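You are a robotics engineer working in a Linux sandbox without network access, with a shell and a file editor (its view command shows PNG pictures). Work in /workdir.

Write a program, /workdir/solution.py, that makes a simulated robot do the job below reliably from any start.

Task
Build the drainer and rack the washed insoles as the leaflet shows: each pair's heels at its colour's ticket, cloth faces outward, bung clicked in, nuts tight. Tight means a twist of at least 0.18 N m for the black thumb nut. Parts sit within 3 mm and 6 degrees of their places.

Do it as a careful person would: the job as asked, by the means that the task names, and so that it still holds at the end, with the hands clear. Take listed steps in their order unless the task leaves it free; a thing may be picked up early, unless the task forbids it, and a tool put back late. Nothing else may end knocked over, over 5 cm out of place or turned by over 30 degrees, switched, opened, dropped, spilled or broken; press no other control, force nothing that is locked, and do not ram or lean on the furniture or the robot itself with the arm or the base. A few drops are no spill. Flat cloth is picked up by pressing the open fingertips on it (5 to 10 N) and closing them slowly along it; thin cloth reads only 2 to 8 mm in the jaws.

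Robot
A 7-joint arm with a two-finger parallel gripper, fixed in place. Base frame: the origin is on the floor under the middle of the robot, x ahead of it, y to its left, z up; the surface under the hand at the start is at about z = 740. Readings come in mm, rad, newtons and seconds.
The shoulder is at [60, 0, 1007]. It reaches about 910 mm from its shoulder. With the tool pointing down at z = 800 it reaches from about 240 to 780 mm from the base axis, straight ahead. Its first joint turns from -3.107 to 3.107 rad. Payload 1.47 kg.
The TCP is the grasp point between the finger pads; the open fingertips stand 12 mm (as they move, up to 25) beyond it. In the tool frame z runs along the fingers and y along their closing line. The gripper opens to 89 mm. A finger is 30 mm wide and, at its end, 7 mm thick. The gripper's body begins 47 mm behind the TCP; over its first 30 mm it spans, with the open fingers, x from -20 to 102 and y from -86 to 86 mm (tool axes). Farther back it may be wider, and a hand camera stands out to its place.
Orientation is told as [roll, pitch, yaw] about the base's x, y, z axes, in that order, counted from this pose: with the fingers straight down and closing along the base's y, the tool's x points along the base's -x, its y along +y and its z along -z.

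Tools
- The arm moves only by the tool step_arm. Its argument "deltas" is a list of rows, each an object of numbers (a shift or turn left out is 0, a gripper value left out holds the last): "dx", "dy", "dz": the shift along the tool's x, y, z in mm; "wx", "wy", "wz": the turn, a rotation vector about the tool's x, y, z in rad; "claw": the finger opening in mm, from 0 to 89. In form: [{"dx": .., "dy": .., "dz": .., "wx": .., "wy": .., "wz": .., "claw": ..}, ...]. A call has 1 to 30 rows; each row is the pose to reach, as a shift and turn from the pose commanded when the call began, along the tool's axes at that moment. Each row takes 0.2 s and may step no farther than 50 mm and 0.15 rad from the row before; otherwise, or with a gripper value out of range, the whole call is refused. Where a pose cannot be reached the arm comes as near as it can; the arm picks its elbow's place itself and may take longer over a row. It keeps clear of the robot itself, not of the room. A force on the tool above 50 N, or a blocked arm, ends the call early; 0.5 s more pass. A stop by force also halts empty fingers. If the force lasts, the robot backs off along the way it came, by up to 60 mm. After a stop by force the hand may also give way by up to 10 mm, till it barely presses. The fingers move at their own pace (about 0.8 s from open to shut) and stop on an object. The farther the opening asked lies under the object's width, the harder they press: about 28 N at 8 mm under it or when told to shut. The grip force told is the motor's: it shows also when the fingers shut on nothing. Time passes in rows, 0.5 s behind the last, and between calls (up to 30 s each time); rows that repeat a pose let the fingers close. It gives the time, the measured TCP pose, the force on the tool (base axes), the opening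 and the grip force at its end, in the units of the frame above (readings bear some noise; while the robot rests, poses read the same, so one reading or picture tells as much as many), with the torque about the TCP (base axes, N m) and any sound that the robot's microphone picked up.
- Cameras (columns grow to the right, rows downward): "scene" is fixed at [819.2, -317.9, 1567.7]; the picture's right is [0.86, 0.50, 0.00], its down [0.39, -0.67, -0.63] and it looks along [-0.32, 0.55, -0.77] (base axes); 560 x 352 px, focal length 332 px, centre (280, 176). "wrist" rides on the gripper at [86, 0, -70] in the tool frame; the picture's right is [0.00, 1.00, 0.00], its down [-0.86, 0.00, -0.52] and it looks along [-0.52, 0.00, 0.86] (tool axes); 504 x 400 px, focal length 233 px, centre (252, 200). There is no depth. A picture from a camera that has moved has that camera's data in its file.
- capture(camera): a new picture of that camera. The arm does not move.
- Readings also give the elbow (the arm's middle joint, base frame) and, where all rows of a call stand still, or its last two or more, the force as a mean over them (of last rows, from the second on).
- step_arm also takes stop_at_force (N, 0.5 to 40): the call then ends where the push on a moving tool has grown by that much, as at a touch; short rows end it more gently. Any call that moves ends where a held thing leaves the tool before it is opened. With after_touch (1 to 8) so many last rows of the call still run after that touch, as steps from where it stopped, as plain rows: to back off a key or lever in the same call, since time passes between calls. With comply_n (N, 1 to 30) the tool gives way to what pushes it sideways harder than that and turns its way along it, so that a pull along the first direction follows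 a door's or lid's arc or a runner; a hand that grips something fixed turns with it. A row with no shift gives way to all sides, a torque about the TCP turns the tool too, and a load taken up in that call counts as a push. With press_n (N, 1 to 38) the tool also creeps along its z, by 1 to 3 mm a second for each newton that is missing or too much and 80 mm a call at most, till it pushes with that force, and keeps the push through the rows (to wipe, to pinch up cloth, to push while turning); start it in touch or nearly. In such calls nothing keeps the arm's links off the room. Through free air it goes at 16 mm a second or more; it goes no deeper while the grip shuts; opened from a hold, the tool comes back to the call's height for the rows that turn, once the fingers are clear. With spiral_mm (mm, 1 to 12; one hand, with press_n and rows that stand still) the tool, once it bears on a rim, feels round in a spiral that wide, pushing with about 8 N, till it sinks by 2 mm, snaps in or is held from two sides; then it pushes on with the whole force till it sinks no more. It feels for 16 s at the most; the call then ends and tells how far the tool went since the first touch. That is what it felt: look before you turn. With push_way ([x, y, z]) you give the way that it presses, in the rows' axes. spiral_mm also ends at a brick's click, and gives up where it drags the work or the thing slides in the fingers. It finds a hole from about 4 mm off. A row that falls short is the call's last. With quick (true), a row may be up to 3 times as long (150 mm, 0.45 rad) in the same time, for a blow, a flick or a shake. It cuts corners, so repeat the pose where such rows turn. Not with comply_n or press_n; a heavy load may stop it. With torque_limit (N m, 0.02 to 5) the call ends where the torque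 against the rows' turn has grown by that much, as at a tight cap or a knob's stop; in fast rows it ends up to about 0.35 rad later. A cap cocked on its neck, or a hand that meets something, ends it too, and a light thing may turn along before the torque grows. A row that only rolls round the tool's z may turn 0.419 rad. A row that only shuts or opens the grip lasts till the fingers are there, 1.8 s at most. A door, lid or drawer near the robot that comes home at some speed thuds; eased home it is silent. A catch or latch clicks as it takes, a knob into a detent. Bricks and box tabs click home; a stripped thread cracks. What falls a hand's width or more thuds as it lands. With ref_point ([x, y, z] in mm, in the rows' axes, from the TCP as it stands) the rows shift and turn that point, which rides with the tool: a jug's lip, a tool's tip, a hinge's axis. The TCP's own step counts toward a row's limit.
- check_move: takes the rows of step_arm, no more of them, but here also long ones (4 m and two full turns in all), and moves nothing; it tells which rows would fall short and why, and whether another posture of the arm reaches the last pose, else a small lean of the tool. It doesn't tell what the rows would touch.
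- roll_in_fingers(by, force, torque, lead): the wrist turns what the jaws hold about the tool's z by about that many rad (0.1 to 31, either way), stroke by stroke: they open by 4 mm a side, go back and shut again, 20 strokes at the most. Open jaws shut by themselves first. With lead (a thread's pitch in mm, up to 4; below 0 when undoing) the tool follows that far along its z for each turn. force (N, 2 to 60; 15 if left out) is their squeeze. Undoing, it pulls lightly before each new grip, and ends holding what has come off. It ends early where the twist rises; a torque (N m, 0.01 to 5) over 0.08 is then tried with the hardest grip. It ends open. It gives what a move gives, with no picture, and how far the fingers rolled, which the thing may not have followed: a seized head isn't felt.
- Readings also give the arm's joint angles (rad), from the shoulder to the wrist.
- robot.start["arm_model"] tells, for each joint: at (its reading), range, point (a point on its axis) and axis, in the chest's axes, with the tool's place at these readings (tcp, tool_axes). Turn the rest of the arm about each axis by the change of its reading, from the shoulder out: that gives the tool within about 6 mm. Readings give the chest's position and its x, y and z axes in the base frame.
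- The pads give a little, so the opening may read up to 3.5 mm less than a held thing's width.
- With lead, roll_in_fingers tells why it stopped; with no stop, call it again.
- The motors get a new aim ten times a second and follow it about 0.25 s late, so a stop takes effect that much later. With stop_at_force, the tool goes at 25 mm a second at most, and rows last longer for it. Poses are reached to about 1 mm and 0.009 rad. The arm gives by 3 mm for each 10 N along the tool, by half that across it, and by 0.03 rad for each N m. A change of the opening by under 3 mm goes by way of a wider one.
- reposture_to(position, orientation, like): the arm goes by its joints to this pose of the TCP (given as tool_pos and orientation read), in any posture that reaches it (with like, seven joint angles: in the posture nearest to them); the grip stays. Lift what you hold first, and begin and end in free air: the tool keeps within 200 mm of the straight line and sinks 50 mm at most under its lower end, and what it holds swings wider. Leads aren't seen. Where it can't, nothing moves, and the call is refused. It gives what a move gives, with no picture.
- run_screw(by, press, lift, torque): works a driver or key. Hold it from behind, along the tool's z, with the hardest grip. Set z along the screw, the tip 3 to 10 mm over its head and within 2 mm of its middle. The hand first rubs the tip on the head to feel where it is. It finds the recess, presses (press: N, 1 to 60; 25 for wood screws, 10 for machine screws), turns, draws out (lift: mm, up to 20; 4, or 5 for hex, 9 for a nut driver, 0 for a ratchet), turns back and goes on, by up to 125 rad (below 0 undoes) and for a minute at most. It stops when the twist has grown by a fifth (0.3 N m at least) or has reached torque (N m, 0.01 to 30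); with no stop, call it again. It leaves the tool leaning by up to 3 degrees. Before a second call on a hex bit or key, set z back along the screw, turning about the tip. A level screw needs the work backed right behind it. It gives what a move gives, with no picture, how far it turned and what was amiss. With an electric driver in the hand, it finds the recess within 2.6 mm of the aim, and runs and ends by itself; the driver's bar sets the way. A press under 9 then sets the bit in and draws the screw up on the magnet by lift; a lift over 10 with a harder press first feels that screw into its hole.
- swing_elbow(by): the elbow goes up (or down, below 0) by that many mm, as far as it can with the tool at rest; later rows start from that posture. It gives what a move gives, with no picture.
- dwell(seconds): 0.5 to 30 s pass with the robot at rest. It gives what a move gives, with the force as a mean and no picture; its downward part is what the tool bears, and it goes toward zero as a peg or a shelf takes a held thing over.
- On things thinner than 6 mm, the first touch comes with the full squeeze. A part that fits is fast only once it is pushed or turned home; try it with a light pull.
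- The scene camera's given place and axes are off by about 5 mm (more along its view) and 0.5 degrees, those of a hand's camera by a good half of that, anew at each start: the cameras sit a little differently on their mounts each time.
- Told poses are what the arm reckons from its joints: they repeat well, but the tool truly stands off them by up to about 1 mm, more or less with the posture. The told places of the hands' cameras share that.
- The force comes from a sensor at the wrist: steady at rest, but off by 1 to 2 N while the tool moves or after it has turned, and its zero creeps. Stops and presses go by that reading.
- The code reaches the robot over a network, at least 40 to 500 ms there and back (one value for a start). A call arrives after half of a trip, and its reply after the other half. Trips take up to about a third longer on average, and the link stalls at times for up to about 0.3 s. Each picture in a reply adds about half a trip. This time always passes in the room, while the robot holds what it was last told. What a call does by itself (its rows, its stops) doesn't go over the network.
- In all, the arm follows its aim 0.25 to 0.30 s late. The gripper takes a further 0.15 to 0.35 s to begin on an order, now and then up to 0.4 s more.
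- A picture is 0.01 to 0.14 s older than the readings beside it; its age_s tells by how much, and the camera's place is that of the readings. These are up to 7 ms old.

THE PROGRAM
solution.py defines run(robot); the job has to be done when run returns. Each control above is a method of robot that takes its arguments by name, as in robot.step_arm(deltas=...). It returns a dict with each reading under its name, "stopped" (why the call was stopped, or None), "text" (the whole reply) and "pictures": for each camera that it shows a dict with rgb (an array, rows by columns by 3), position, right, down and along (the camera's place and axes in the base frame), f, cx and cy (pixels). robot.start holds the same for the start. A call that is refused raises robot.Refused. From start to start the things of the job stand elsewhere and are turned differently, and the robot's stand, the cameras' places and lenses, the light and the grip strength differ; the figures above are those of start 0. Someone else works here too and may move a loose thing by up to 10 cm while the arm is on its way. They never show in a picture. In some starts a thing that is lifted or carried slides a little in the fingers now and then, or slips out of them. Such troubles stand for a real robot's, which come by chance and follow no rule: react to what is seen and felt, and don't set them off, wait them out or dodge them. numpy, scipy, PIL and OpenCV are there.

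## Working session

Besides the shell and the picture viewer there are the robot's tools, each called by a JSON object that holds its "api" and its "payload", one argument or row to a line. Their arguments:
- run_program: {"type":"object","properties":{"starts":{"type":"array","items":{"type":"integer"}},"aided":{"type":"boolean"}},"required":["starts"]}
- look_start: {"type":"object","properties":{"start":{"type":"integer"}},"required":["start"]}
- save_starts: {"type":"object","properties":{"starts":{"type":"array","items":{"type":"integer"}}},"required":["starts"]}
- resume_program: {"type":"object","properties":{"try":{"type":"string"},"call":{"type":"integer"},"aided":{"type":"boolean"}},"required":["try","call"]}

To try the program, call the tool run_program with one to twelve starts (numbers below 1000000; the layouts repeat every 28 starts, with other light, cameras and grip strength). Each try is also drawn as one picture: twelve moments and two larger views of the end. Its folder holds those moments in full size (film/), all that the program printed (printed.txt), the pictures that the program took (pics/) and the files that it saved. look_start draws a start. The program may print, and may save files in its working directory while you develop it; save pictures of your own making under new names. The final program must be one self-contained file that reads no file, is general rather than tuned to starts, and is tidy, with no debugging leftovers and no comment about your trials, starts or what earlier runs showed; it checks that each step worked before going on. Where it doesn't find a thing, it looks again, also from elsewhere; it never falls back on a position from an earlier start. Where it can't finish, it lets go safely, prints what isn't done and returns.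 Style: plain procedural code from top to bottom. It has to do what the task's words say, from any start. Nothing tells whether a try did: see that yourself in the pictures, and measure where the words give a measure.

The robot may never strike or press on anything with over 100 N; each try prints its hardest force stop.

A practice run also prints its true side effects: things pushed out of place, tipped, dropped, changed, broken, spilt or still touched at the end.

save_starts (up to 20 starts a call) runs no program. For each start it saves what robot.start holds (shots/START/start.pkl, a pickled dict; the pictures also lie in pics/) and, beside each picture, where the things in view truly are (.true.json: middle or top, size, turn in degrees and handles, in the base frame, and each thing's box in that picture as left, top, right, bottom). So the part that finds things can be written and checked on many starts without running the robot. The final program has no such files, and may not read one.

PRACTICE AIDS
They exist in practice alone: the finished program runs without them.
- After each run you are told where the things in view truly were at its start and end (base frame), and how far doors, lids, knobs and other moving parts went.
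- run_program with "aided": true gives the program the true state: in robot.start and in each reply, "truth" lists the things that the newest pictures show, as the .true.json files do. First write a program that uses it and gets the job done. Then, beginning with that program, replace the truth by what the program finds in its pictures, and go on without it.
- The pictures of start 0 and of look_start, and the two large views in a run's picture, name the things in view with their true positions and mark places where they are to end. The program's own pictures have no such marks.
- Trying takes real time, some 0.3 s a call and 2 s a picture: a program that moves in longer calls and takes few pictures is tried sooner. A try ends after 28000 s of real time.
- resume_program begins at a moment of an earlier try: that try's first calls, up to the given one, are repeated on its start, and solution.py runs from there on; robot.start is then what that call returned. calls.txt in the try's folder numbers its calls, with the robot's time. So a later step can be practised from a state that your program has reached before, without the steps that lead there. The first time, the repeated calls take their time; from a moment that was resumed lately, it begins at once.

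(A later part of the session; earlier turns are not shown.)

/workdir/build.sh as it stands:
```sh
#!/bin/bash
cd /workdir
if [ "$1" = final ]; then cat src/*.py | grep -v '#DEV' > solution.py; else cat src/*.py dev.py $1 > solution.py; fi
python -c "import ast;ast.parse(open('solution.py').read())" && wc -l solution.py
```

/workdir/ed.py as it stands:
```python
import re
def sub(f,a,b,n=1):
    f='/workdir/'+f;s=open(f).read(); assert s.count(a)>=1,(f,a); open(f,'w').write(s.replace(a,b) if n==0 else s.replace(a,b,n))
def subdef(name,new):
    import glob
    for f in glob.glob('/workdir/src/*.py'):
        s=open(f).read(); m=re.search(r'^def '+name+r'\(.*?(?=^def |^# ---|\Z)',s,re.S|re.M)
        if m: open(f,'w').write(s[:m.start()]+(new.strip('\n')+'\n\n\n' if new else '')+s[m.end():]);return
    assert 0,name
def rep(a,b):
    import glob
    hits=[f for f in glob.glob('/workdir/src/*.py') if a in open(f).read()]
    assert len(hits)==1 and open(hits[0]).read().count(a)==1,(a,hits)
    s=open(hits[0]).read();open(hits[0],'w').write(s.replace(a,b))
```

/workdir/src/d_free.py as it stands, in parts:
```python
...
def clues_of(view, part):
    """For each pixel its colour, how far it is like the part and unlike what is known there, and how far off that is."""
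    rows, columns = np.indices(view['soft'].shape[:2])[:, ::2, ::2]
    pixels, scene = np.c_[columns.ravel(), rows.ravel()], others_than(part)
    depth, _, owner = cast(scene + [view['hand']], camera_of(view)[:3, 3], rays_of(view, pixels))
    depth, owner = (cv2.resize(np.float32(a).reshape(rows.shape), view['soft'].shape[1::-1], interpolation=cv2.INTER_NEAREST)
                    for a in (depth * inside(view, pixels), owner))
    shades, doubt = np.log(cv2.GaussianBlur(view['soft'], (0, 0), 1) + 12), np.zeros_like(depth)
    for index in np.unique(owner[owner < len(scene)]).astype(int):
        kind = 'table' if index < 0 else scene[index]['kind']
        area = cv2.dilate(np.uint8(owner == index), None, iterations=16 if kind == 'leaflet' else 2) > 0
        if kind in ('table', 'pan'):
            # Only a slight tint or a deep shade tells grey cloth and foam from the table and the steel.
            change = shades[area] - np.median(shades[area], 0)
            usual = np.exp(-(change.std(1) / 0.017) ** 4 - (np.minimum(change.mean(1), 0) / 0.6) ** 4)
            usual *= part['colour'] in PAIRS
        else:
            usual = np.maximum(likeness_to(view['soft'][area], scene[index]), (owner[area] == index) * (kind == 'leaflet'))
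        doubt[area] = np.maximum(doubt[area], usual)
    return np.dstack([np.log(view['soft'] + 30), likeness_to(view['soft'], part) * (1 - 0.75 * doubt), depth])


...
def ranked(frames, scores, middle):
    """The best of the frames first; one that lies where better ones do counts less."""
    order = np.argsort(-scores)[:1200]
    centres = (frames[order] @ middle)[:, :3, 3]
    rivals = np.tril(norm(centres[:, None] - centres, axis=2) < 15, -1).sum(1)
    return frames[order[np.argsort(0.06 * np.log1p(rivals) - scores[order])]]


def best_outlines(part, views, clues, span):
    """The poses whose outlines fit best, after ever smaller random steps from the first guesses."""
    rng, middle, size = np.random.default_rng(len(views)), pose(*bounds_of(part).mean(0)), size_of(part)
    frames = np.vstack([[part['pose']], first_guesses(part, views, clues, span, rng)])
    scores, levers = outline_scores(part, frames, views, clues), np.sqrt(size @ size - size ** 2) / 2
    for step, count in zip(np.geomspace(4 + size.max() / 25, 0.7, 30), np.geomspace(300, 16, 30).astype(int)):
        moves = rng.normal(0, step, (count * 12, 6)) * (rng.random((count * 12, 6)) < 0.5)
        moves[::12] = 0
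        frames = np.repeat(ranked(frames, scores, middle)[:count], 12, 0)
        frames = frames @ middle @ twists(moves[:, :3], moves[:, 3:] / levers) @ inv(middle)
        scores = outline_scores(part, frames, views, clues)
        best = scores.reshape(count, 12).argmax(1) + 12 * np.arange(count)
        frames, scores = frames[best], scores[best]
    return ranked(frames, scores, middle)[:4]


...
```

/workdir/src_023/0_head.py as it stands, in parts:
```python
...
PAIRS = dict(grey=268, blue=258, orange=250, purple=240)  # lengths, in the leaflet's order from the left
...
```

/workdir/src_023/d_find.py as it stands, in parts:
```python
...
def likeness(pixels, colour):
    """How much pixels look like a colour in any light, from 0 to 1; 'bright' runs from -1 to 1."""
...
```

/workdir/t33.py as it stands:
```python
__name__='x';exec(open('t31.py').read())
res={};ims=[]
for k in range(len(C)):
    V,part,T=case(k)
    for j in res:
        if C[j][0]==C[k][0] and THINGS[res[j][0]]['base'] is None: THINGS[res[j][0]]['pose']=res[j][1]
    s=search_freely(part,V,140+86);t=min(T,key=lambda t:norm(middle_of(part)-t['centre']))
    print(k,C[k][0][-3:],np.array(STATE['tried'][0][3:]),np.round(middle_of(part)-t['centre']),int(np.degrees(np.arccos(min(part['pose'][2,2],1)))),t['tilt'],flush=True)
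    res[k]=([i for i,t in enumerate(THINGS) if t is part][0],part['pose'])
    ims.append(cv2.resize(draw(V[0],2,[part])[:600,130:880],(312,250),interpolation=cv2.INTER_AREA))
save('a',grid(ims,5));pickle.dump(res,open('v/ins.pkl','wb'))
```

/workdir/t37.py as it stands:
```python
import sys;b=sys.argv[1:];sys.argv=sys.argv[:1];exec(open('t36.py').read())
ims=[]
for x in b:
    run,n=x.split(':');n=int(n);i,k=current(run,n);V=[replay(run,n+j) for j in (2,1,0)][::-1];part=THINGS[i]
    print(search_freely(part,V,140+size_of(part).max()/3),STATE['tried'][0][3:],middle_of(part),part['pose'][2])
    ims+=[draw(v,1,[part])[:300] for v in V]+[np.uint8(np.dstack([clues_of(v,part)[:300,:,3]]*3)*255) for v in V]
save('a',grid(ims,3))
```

View /workdir/v/a.png

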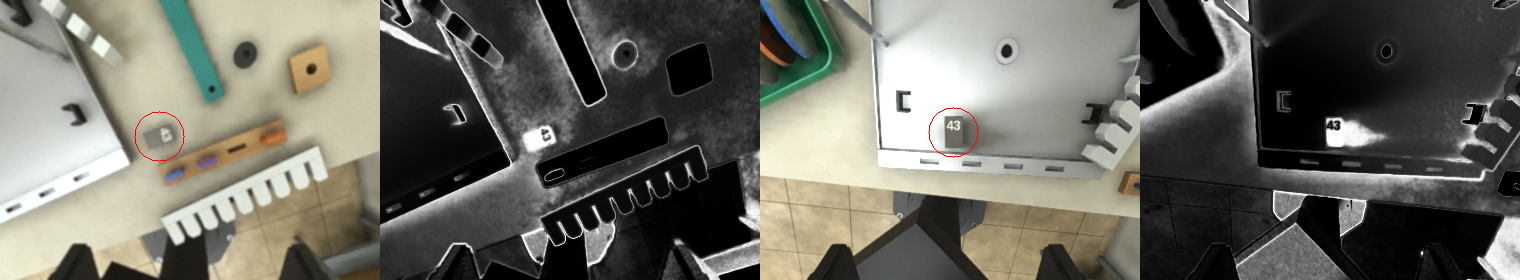

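```bash
cd /workdir && export OMP_NUM_THREADS=1; cat > e1.py <<'E'
from ed import *
rep("""            change = shades[area] - np.median(shades[area], 0)
""","""            typical = likeness(view['soft'][area], 'steel' if kind == 'pan' else kind) ** 2 + 1e-6
            change = shades[area] - np.average(shades[area], 0, typical)
""")
rep("np.geomspace(300, 16, 30)","np.geomspace(400, 30, 30)")
rep("    return ranked(frames, scores, middle)[:4]","    return ranked(frames, scores, middle)[:10 if part['colour'] in PAIRS else 4]")
E
python e1.py; (python t17.py "[0,7,8,9,10,14,15,29,38,39]" > v/a.txt) & python t37.py 025_start137:65 | sed 's/np.float64//g' | sed -E 's/([0-9]\.[0-9][0-9])[0-9]+/\1/g'; python t33.py | awk '{printf "%s | ", $0}'; wait; cat v/a.txt;  sed -i 's/^MODES=.*/MODES=[dict(drop=range(15,20),skip=(0,),end=20)]/; s/^ATTEMPTS=.*/ATTEMPTS=7/' x5.py; ./build.sh x5.py
```

```text
0.87 ((0.57), (0.43), (0.87)) [293.51 570.79 808.1 ] [ -0.15  -0.27   0.95 766.02]
0 131 [0.81 0.54 1.19] [ 0. -0.  0.] 6 7 | 1 131 [0.64 0.49 1.02] [ 0. -0.  0.] 0 0 | 2 132 [0.35 0.44 0.66] [-0. -2.  2.] 25 23 | 3 132 [0.67 0.56 1.06] [0. 1. 0.] 92 94 | 4 133 [0.55 0.69 1.04] [ 1. -0. -1.] 85 83 | 5 133 [0.53 0.49 0.91] [ 1.  0. -2.] 8 8 | 6 133 [0.48 0.43 0.79] [ 0. -0.  0.] 81 80 | 7 134 [0.61 0.54 0.99] [ 1. -1. -0.] 105 106 | 8 134 [0.68 0.48 1.02] [ 1. -1. -0.] 95 97 | 9 135 [0.58 0.55 0.96] [0. 1. 0.] 119 120 | 10 135 [0.63 0.43 0.93] [-0.  0. -0.] 12 12 | 11 135 [0.53 0.64 0.98] [ 0.  1. -1.] 47 46 | 12 136 [0.62 0.55 1.01] [1. 0. 0.] 106 108 | 13 136 [0.4  0.43 0.71] [ 11.  -5. -17.] 52 57 | 0 purple insole [0.69 0.84] [0.73 0.88 1.34] 0 | [-0. -0.  1.] 90 90 6s
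7 grey ticket [0.44 0.43] [0.38 0.34 0.62] 59 | [-82. -60.  10.] 87 90 4s
8 blue ticket [0.58 0.2 ] [0.52 0.49 0.86] 1 | [-0. -2. -2.] 5 0 3s
9 orange ticket [0.39 0.46] [0.33 0.67 0.8 ] 12 | [ 1. -1.  0.] 65 66 4s
10 purple ticket [0.46 0.45] [0.46 0.6  0.95] 0 | [ 0. -0.  0.] 90 90 4s
14 grey ticket [0.73 0.61] [0.7  0.61 1.2 ] 0 | [ 0.  0. -2.] 0 0 4s
15 blue ticket [0.75 0.33] [0.64 0.43 1.01] 0 | [-0.  0. -0.] 0 0 4s
29 grey ticket [0.64 0.42] [0.67 0.63 1.18] 1 | [0. 0. 0.] 90 90 4s
38 grey ticket [0.72 0.36] [0.74 0.43 1.11] 0 | [0. 1. 0.] 90 90 3s
39 grey insole [0.5  0.56] [0.68 0.6  1.09] 2 | [0. 1. 1.] 41 41 6s
1919 solution.py
```

{"api": "run_program", "payload": {
  "starts": [138,139,140,141,142,143],
  "aided": true
}}

```text
start 138: the program ran to its end; ended at 2145 s after 1174 calls; force stops 0; side effects: none; picture: runs/026_start138/film.png
truly, at the start (base frame, mm): drainer pan middle [532.0, 94.0, 824.0], turned -179.0 degrees; slotted comb middle [588.0, -84.0, 764.0], turned -1.0 degrees; slotted comb middle [557.0, -122.0, 764.0], turned -2.0 degrees; washed grey insole middle [600.0, 371.0, 792.0], turned -87.0 degrees; washed grey insole middle [596.0, 455.0, 792.0], turned -87.0 degrees; grey ticket middle [366.0, -179.0, 764.0], turned -82.0 degrees; washed blue insole middle [603.0, 315.0, 791.0], turned -87.0 degrees; washed blue insole middle [593.0, 511.0, 791.0], turned -87.0 degrees; blue ticket middle [354.0, -92.0, 764.0], turned -82.0 degrees; washed orange insole middle [597.0, 427.0, 789.0], turned -87.0 degrees; washed orange insole middle [602.0, 343.0, 789.0], turned -87.0 degrees; orange ticket middle [372.0, -223.0, 764.0], turned -82.0 degrees; washed purple insole middle [594.0, 483.0, 788.0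], turned -87.0 degrees; washed purple insole middle [599.0, 399.0, 788.0], turned -87.0 degrees; purple ticket middle [360.0, -136.0, 764.0], turned -82.0 degrees; carrying handle middle [586.0, -201.0, 746.0], turned 0.0 degrees
truly, at the end (base frame, mm): drainer pan middle [532.0, 94.0, 824.0], turned -179.0 degrees; slotted comb middle [533.0, 34.0, 772.0], turned 1.0 degrees; slotted comb middle [530.0, 155.0, 772.0], turned 1.0 degrees; washed grey insole middle [629.0, 81.0, 806.0], turned -179.0 degrees; washed grey insole middle [602.0, 87.0, 806.0], turned -180.0 degrees; washed blue insole middle [573.0, 81.0, 805.0], turned -179.0 degrees; washed blue insole middle [546.0, 78.0, 805.0], turned -179.0 degrees; blue ticket middle [558.0, 227.0, 770.0], turned 1.0 degrees; washed orange insole middle [518.0, 77.0, 803.0], turned -179.0 degrees; washed orange insole middle [490.0, 77.0, 803.0], turned -179.0 degrees; orange ticket middle [501.0, 225.0, 770.0], turned 1.0 degrees; washed purple insole middle [463.0, 78.0, 802.0], turned -179.0 degrees; washed purple insole middle [433.0, 78.0, 802.0], turned -179.0 degrees; purple ticket middle [446.0, 224.0, 770.0], turned 1.0 degrees; carrying handle middle [532.0, 94.0, 887.0], turned -179.0 degrees; handle post middle [475.0, 83.0, 785.0], turned -57.0 degrees
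FAILED black post

start 139: the program ran to its end; ended at 2078 s after 1214 calls; force stops 0; side effects: none; picture: runs/026_start139/film.png
truly, at the start (base frame, mm): drainer pan middle [425.0, 297.0, 824.0], turned -47.0 degrees; slotted comb middle [571.0, 182.0, 764.0], turned 44.0 degrees; slotted comb middle [662.0, 166.0, 764.0], turned 46.0 degrees; washed grey insole middle [220.0, 495.0, 792.0], turned -47.0 degrees; washed grey insole middle [162.0, 557.0, 792.0], turned -47.0 degrees; grey ticket middle [570.0, -26.0, 764.0], turned -51.0 degrees; washed blue insole middle [258.0, 454.0, 791.0], turned -47.0 degrees; washed blue insole middle [124.0, 598.0, 791.0], turned -47.0 degrees; blue ticket middle [515.0, 42.0, 764.0], turned -51.0 degrees; washed orange insole middle [182.0, 536.0, 789.0], turned -47.0 degrees; washed orange insole middle [239.0, 475.0, 789.0], turned -47.0 degrees; orange ticket middle [597.0, -61.0, 764.0], turned -51.0 degrees; washed purple insole middle [143.0, 577.0, 788.0], turned -47.0 degrees; washed purple insole middle [201.0, 516.0, 788.0], turned -47.0 degrees; purple ticket middle [542.0, 8.0, 764.0], turned -51.0 degrees; carrying handle middle [716.0, 158.0, 746.0], turned 45.0 degrees
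truly, at the end (base frame, mm): drainer pan middle [425.0, 296.0, 824.0], turned -47.0 degrees; slotted comb middle [380.0, 254.0, 772.0], turned 133.0 degrees; slotted comb middle [468.0, 337.0, 772.0], turned -47.0 degrees; washed grey insole middle [369.0, 378.0, 806.0], turned -47.0 degrees; washed grey insole middle [388.0, 357.0, 806.0], turned -47.0 degrees; grey ticket middle [271.0, 267.0, 770.0], turned 134.0 degrees; washed blue insole middle [407.0, 338.0, 805.0], turned -47.0 degrees; washed blue insole middle [426.0, 317.0, 805.0], turned -47.0 degrees; blue ticket middle [310.0, 227.0, 770.0], turned -47.0 degrees; washed orange insole middle [444.0, 296.0, 803.0], turned -47.0 degrees; washed orange insole middle [465.0, 275.0, 803.0], turned -46.0 degrees; orange ticket middle [348.0, 185.0, 770.0], turned -47.0 degrees; washed purple insole middle [483.0, 256.0, 802.0], turned -47.0 degrees; washed purple insole middle [503.0, 235.0, 802.0], turned -46.0 degrees; purple ticket middle [386.0, 145.0, 770.0], turned -47.0 degrees; carrying handle middle [424.0, 296.0, 889.0], turned -47.0 degrees
FAILED black nut

start 140: the program ran to its end; ended at 1930 s after 1025 calls; force stops 0; side effects: none; picture: runs/026_start140/film.png
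truly, at the start (base frame, mm): drainer pan middle [506.0, 375.0, 824.0], turned 44.0 degrees; slotted comb middle [704.0, 305.0, 764.0], turned -127.0 degrees; slotted comb middle [698.0, 207.0, 764.0], turned 45.0 degrees; washed grey insole middle [217.0, 515.0, 792.0], turned -31.0 degrees; washed grey insole middle [145.0, 558.0, 792.0], turned -31.0 degrees; grey ticket middle [525.0, -5.0, 764.0], turned -46.0 degrees; washed blue insole middle [265.0, 486.0, 791.0], turned -31.0 degrees; washed blue insole middle [97.0, 587.0, 791.0], turned -31.0 degrees; blue ticket middle [463.0, 58.0, 764.0], turned -46.0 degrees; washed orange insole middle [169.0, 544.0, 789.0], turned -31.0 degrees; washed orange insole middle [241.0, 500.0, 789.0], turned -31.0 degrees; orange ticket middle [556.0, -36.0, 764.0], turned -46.0 degrees; washed purple insole middle [121.0, 573.0, 788.0], turned -31.0 degrees; washed purple insole middle [193.0, 529.0, 788.0], turned -31.0 degrees; purple ticket middle [494.0, 27.0, 764.0], turned -46.0 degrees; carrying handle middle [692.0, 131.0, 746.0], turned 46.0 degrees
truly, at the end (base frame, mm): drainer pan middle [506.0, 375.0, 824.0], turned 44.0 degrees; slotted comb middle [549.0, 331.0, 772.0], turned -136.0 degrees; slotted comb middle [465.0, 418.0, 772.0], turned 44.0 degrees; washed grey insole middle [425.0, 317.0, 806.0], turned 44.0 degrees; washed grey insole middle [445.0, 336.0, 806.0], turned 44.0 degrees; grey ticket middle [538.0, 222.0, 770.0], turned 44.0 degrees; washed blue insole middle [465.0, 356.0, 805.0], turned 44.0 degrees; washed blue insole middle [485.0, 376.0, 805.0], turned 45.0 degrees; blue ticket middle [578.0, 261.0, 770.0], turned 44.0 degrees; washed orange insole middle [505.0, 397.0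, 803.0], turned 43.0 degrees; washed orange insole middle [526.0, 415.0, 803.0], turned 45.0 degrees; washed purple insole middle [546.0, 434.0, 802.0], turned 44.0 degrees; washed purple insole middle [566.0, 453.0, 802.0], turned 44.0 degrees; purple ticket middle [659.0, 339.0, 770.0], turned 44.0 degrees; carrying handle middle [507.0, 375.0, 889.0], turned 44.0 degrees; handle post middle [408.0, 278.0, 816.0], turned -76.0 degrees
FAILED black nut

start 141: the program ran to its end; ended at 2232 s after 1137 calls; force stops 0; side effects: none; picture: runs/026_start141/film.png
truly, at the start (base frame, mm): drainer pan middle [483.0, -4.0, 824.0], turned -90.0 degrees; slotted comb middle [512.0, -204.0, 764.0], turned 4.0 degrees; slotted comb middle [509.0, -270.0, 764.0], turned 14.0 degrees; washed grey insole middle [524.0, 273.0, 792.0], turned -86.0 degrees; washed grey insole middle [518.0, 357.0, 792.0], turned -86.0 degrees; grey ticket middle [316.0, -311.0, 764.0], turned -90.0 degrees; washed blue insole middle [527.0, 217.0, 791.0], turned -86.0 degrees; washed blue insole middle [515.0, 413.0, 791.0], turned -86.0 degrees; blue ticket middle [316.0, -223.0, 764.0], turned -90.0 degrees; washed orange insole middle [520.0, 329.0, 789.0], turned -86.0 degrees; washed orange insole middle [525.0, 245.0, 789.0], turned -86.0 degrees; orange ticket middle [317.0, -355.0, 764.0], turned -90.0 degrees; washed purple insole middle [516.0, 385.0, 788.0], turned -86.0 degrees; washed purple insole middle [522.0, 301.0, 788.0], turned -86.0 degrees; purple ticket middle [316.0, -267.0, 764.0], turned -90.0 degrees; carrying handle middle [676.0, -412.0, 746.0], turned -93.0 degrees
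truly, at the end (base frame, mm): drainer pan middle [483.0, -4.0, 824.0], turned -90.0 degrees; slotted comb middle [422.0, -4.0, 772.0], turned -90.0 degrees; slotted comb middle [542.0, -4.0, 772.0], turned -90.0 degrees; washed grey insole middle [498.0, 94.0, 806.0], turned -89.0 degrees; washed grey insole middle [498.0, 66.0, 806.0], turned -90.0 degrees; grey ticket middle [350.0, 78.0, 770.0], turned 91.0 degrees; washed blue insole middle [498.0, 38.0, 805.0], turned -90.0 degrees; washed blue insole middle [498.0, 9.0, 805.0], turned -89.0 degrees; blue ticket middle [350.0, 23.0, 770.0], turned 90.0 degrees; washed orange insole middle [498.0, -18.0, 803.0], turned -90.0 degrees; washed orange insole middle [499.0, -46.0, 803.0], turned -90.0 degrees; orange ticket middle [351.0, -33.0, 770.0], turned -90.0 degrees; washed purple insole middle [498.0, -74.0, 802.0], turned -90.0 degrees; washed purple insole middle [499.0, -102.0, 802.0], turned -89.0 degrees; purple ticket middle [351.0, -89.0, 770.0], turned -90.0 degrees; carrying handle middle [482.0, -5.0, 889.0], turned -90.0 degrees

start 142: the program ran to its end; ended at 1956 s after 1197 calls; force stops 0; side effects: none; picture: runs/026_start142/film.png
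truly, at the start (base frame, mm): drainer pan middle [264.0, 413.0, 824.0], turned -45.0 degrees; slotted comb middle [434.0, 303.0, 764.0], turned 51.0 degrees; slotted comb middle [496.0, 242.0, 764.0], turned 58.0 degrees; washed grey insole middle [76.0, 661.0, 792.0], turned -29.0 degrees; washed grey insole middle [3.0, 702.0, 792.0], turned -29.0 degrees; grey ticket middle [409.0, 92.0, 764.0], turned -47.0 degrees; washed blue insole middle [125.0, 633.0, 791.0], turned -29.0 degrees; washed blue insole middle [-46.0, 729.0, 791.0], turned -29.0 degrees; blue ticket middle [349.0, 156.0, 764.0], turned -47.0 degrees; washed orange insole middle [27.0, 688.0, 789.0], turned -29.0 degrees; washed orange insole middle [101.0, 647.0, 789.0], turned -29.0 degrees; orange ticket middle [439.0, 60.0, 764.0], turned -47.0 degrees; washed purple insole middle [-21.0, 715.0, 788.0], turned -29.0 degrees; washed purple insole middle [52.0, 674.0, 788.0], turned -29.0 degrees; purple ticket middle [379.0, 124.0, 764.0], turned -47.0 degrees; carrying handle middle [609.0, 436.0, 746.0], turned -41.0 degrees
truly, at the end (base frame, mm): drainer pan middle [263.0, 413.0, 824.0], turned -45.0 degrees; slotted comb middle [219.0, 370.0, 772.0], turned 135.0 degrees; slotted comb middle [305.0, 455.0, 772.0], turned 135.0 degrees; washed grey insole middle [203.0, 493.0, 806.0], turned -45.0 degrees; washed grey insole middle [223.0, 473.0, 806.0], turned -45.0 degrees; grey ticket middle [110.0, 379.0, 770.0], turned 135.0 degrees; washed blue insole middle [243.0, 454.0, 805.0], turned -45.0 degrees; washed blue insole middle [263.0, 434.0, 805.0], turned -45.0 degrees; blue ticket middle [150.0, 339.0, 770.0], turned 135.0 degrees; washed orange insole middle [283.0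, 413.0, 803.0], turned -45.0 degrees; washed orange insole middle [302.0, 393.0, 803.0], turned -45.0 degrees; orange ticket middle [189.0, 300.0, 770.0], turned 135.0 degrees; washed purple insole middle [323.0, 373.0, 802.0], turned -45.0 degrees; washed purple insole middle [340.0, 354.0, 802.0], turned -45.0 degrees; purple ticket middle [229.0, 260.0, 770.0], turned 135.0 degrees; carrying handle middle [261.0, 413.0, 889.0], turned 135.0 degrees

start 143: the program ran to its end; ended at 2079 s after 1109 calls; force stops 0; side effects: none; picture: runs/026_start143/film.png
truly, at the start (base frame, mm): drainer pan middle [410.0, 291.0, 824.0], turned -44.0 degrees; slotted comb middle [617.0, 181.0, 764.0], turned 48.0 degrees; slotted comb middle [646.0, 151.0, 764.0], turned 45.0 degrees; washed grey insole middle [289.0, 561.0, 792.0], turned -35.0 degrees; washed grey insole middle [220.0, 609.0, 792.0], turned -35.0 degrees; grey ticket middle [533.0, 11.0, 764.0], turned -45.0 degrees; washed blue insole middle [334.0, 528.0, 791.0], turned -35.0 degrees; washed blue insole middle [174.0, 641.0, 791.0], turned -35.0 degrees; blue ticket middle [470.0, 73.0, 764.0], turned -45.0 degrees; washed orange insole middle [243.0, 593.0, 789.0], turned -35.0 degrees; washed orange insole middle [312.0, 545.0, 789.0], turned -35.0 degrees; orange ticket middle [564.0, -20.0, 764.0], turned -45.0 degrees; washed purple insole middle [197.0, 625.0, 788.0], turned -35.0 degrees; washed purple insole middle [266.0, 577.0, 788.0], turned -35.0 degrees; purple ticket middle [501.0, 42.0, 764.0], turned -45.0 degrees; carrying handle middle [770.0, 275.0, 746.0], turned -43.0 degrees
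truly, at the end (base frame, mm): drainer pan middle [409.0, 290.0, 824.0], turned -44.0 degrees; slotted comb middle [451.0, 332.0, 772.0], turned -44.0 degrees; slotted comb middle [367.0, 245.0, 783.0], turned -44.0 degrees; washed grey insole middle [348.0, 371.0, 807.0], turned -44.0 degrees; washed grey insole middle [370.0, 353.0, 808.0], turned -44.0 degrees; grey ticket middle [256.0, 254.0, 770.0], turned 136.0 degrees; washed blue insole middle [390.0, 333.0, 807.0], turned -44.0 degrees; washed blue insole middle [412.0, 312.0, 809.0], turned -44.0 degrees; blue ticket middle [298.0, 214.0, 770.0], turned -44.0 degrees; washed orange insole middle [437.0, 301.0, 807.0], turned -44.0 degrees; washed orange insole middle [451.0, 276.0, 809.0], turned -44.0 degrees; orange ticket middle [338.0, 176.0, 770.0], turned -44.0 degrees; washed purple insole middle [473.0, 258.0, 809.0], turned -44.0 degrees; washed purple insole middle [511.0, 250.0, 817.0], turned -39.0 degrees; purple ticket middle [378.0, 137.0, 770.0], turned -44.0 degrees; carrying handle middle [408.0, 290.0, 889.0], turned -44.0 degrees
```

```bash
cd /workdir && ls && wc -l src/*.py && ./K 026_start138 '; D' 420; ./K 026_start139 '; D' 420; ./K 026_start140 '; D' 420; ./K 026_start143 '; D' 420
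```

```text
G
K
L
a.txt
b.txt
ba.py
base.py
build.sh
d6.py
dev.py
drops.py
e.py
e1.py
e2.py
e3.py
ed.py
ex1.py
ex2.py
geo.pkl
geo.py
h.py
lf.py
m.py
mkres.py
mo.py
mont.py
pics
res.py
runs
shots
solution.py
src
src_016
src_019
src_021
src_023
start0
t1.py
t10.py
t11.py
t12.py
t13.py
t14.py
t15.py
t16.py
t17.py
t18.py
t19.py
t2.py
t20.py
t21.py
t3.py
t30.py
t31.py
t32.py
t33.py
t34.py
t35.py
t36.py
t37.py
t38.py
t4.py
t5.py
t6.py
t7.py
t8.py
t9.py
u.py
v
v1.py
v2.py
x1.py
x2.py
x3.py
x4.py
x5.py
   58 src/0_head.py
  138 src/a_geom.py
   99 src/b_models.py
  132 src/c_edges.py
  170 src/d_find.py
  164 src/d_free.py
  254 src/e_arm.py
  189 src/f_plan.py
   88 src/g_job.py
  117 src/h_track.py
  437 src/i_work.py
 1846 total
537 black post; g 18; D; #103 1.44; F0.00; g 17; sd 2.79; F1.00; g 18; sd -0.29; g 18; home 0.30; placed 0.80
641 black post; g 18; D; #118 0.71; #124 0.68; GAVE UP no way to grip the black post was found; FAILED
720 teal handle; g 26; D; #135 0.98; e1 t26/20; g 26; home 24; !it did not go home; sd -1.79; #143 1.17; e1 t0; g 26; home -0.21; placed 0.41
1015 black nut; g 26; D; #164 1.55; g 26; home 0.40
606 black post; g 17; D; #107 1.39; g 17; home -1.08; placed 0.85
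673 black post; g 17; D; #118 1.46; F1.00; g 17; sd 2.38; g 17; home 0.01; placed 0.87
762 teal handle; g 25; D; #131 1.36; e1 t0; g 25; home -0.29; placed 0.56
849 black nut; g 26; D; #142 1.36; F1.00; g 27; sd 3.56; g 26; home -5.59; !it turns without getting tight, so it will be tried the other way up; F0.00; g 25; !it slipped out of the fingers; !the way up was stopped; #152 1.62; g 26; home 0.80; FAILED
1075 black nut; g 26; D; #162 1.63; g 26; home 0.81
477 black post; g 18; D; #92 1.32; F1.00; g 18; sd 0.78; g 18; home -0.10; placed 0.81
566 black post; g 18; D; #105 1.51; g 17; home 0.12; placed 0.86
634 teal handle; g 26; D; #116 1.04; e1 t0; F1.00; g 25; !it slipped out of the fingers; #123 1.08; e1 t0; NUDGE [14 -14] -3.00 -1.57 0.40; #129 1.14; e1 t0; !met something; #136 1.12; e1 t0; g 26; home -1.19; placed 0.62
824 black nut; g 26; D; #147 1.22; GAVE UP no way to grip the black nut was found; FAILED
864 black nut; g 26; D; #155 1.61; g 26; home 0.30
579 black post; g 17; D; #110 1.44; F1.00; g 17; sd 0.50; g 17; home -0.29; placed 0.82
675 black post; g 17; D; #123 1.45; g 17; home 0.02; placed 0.89
745 teal handle; g 25; D; #134 1.04; e1 t5; g 26; home -0.65; placed 0.56
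835 black nut; g 26; D; #145 1.34; g 26; home -0.36
978 black nut; g 26; D; #155 1.38; g 26; home 1.02
```

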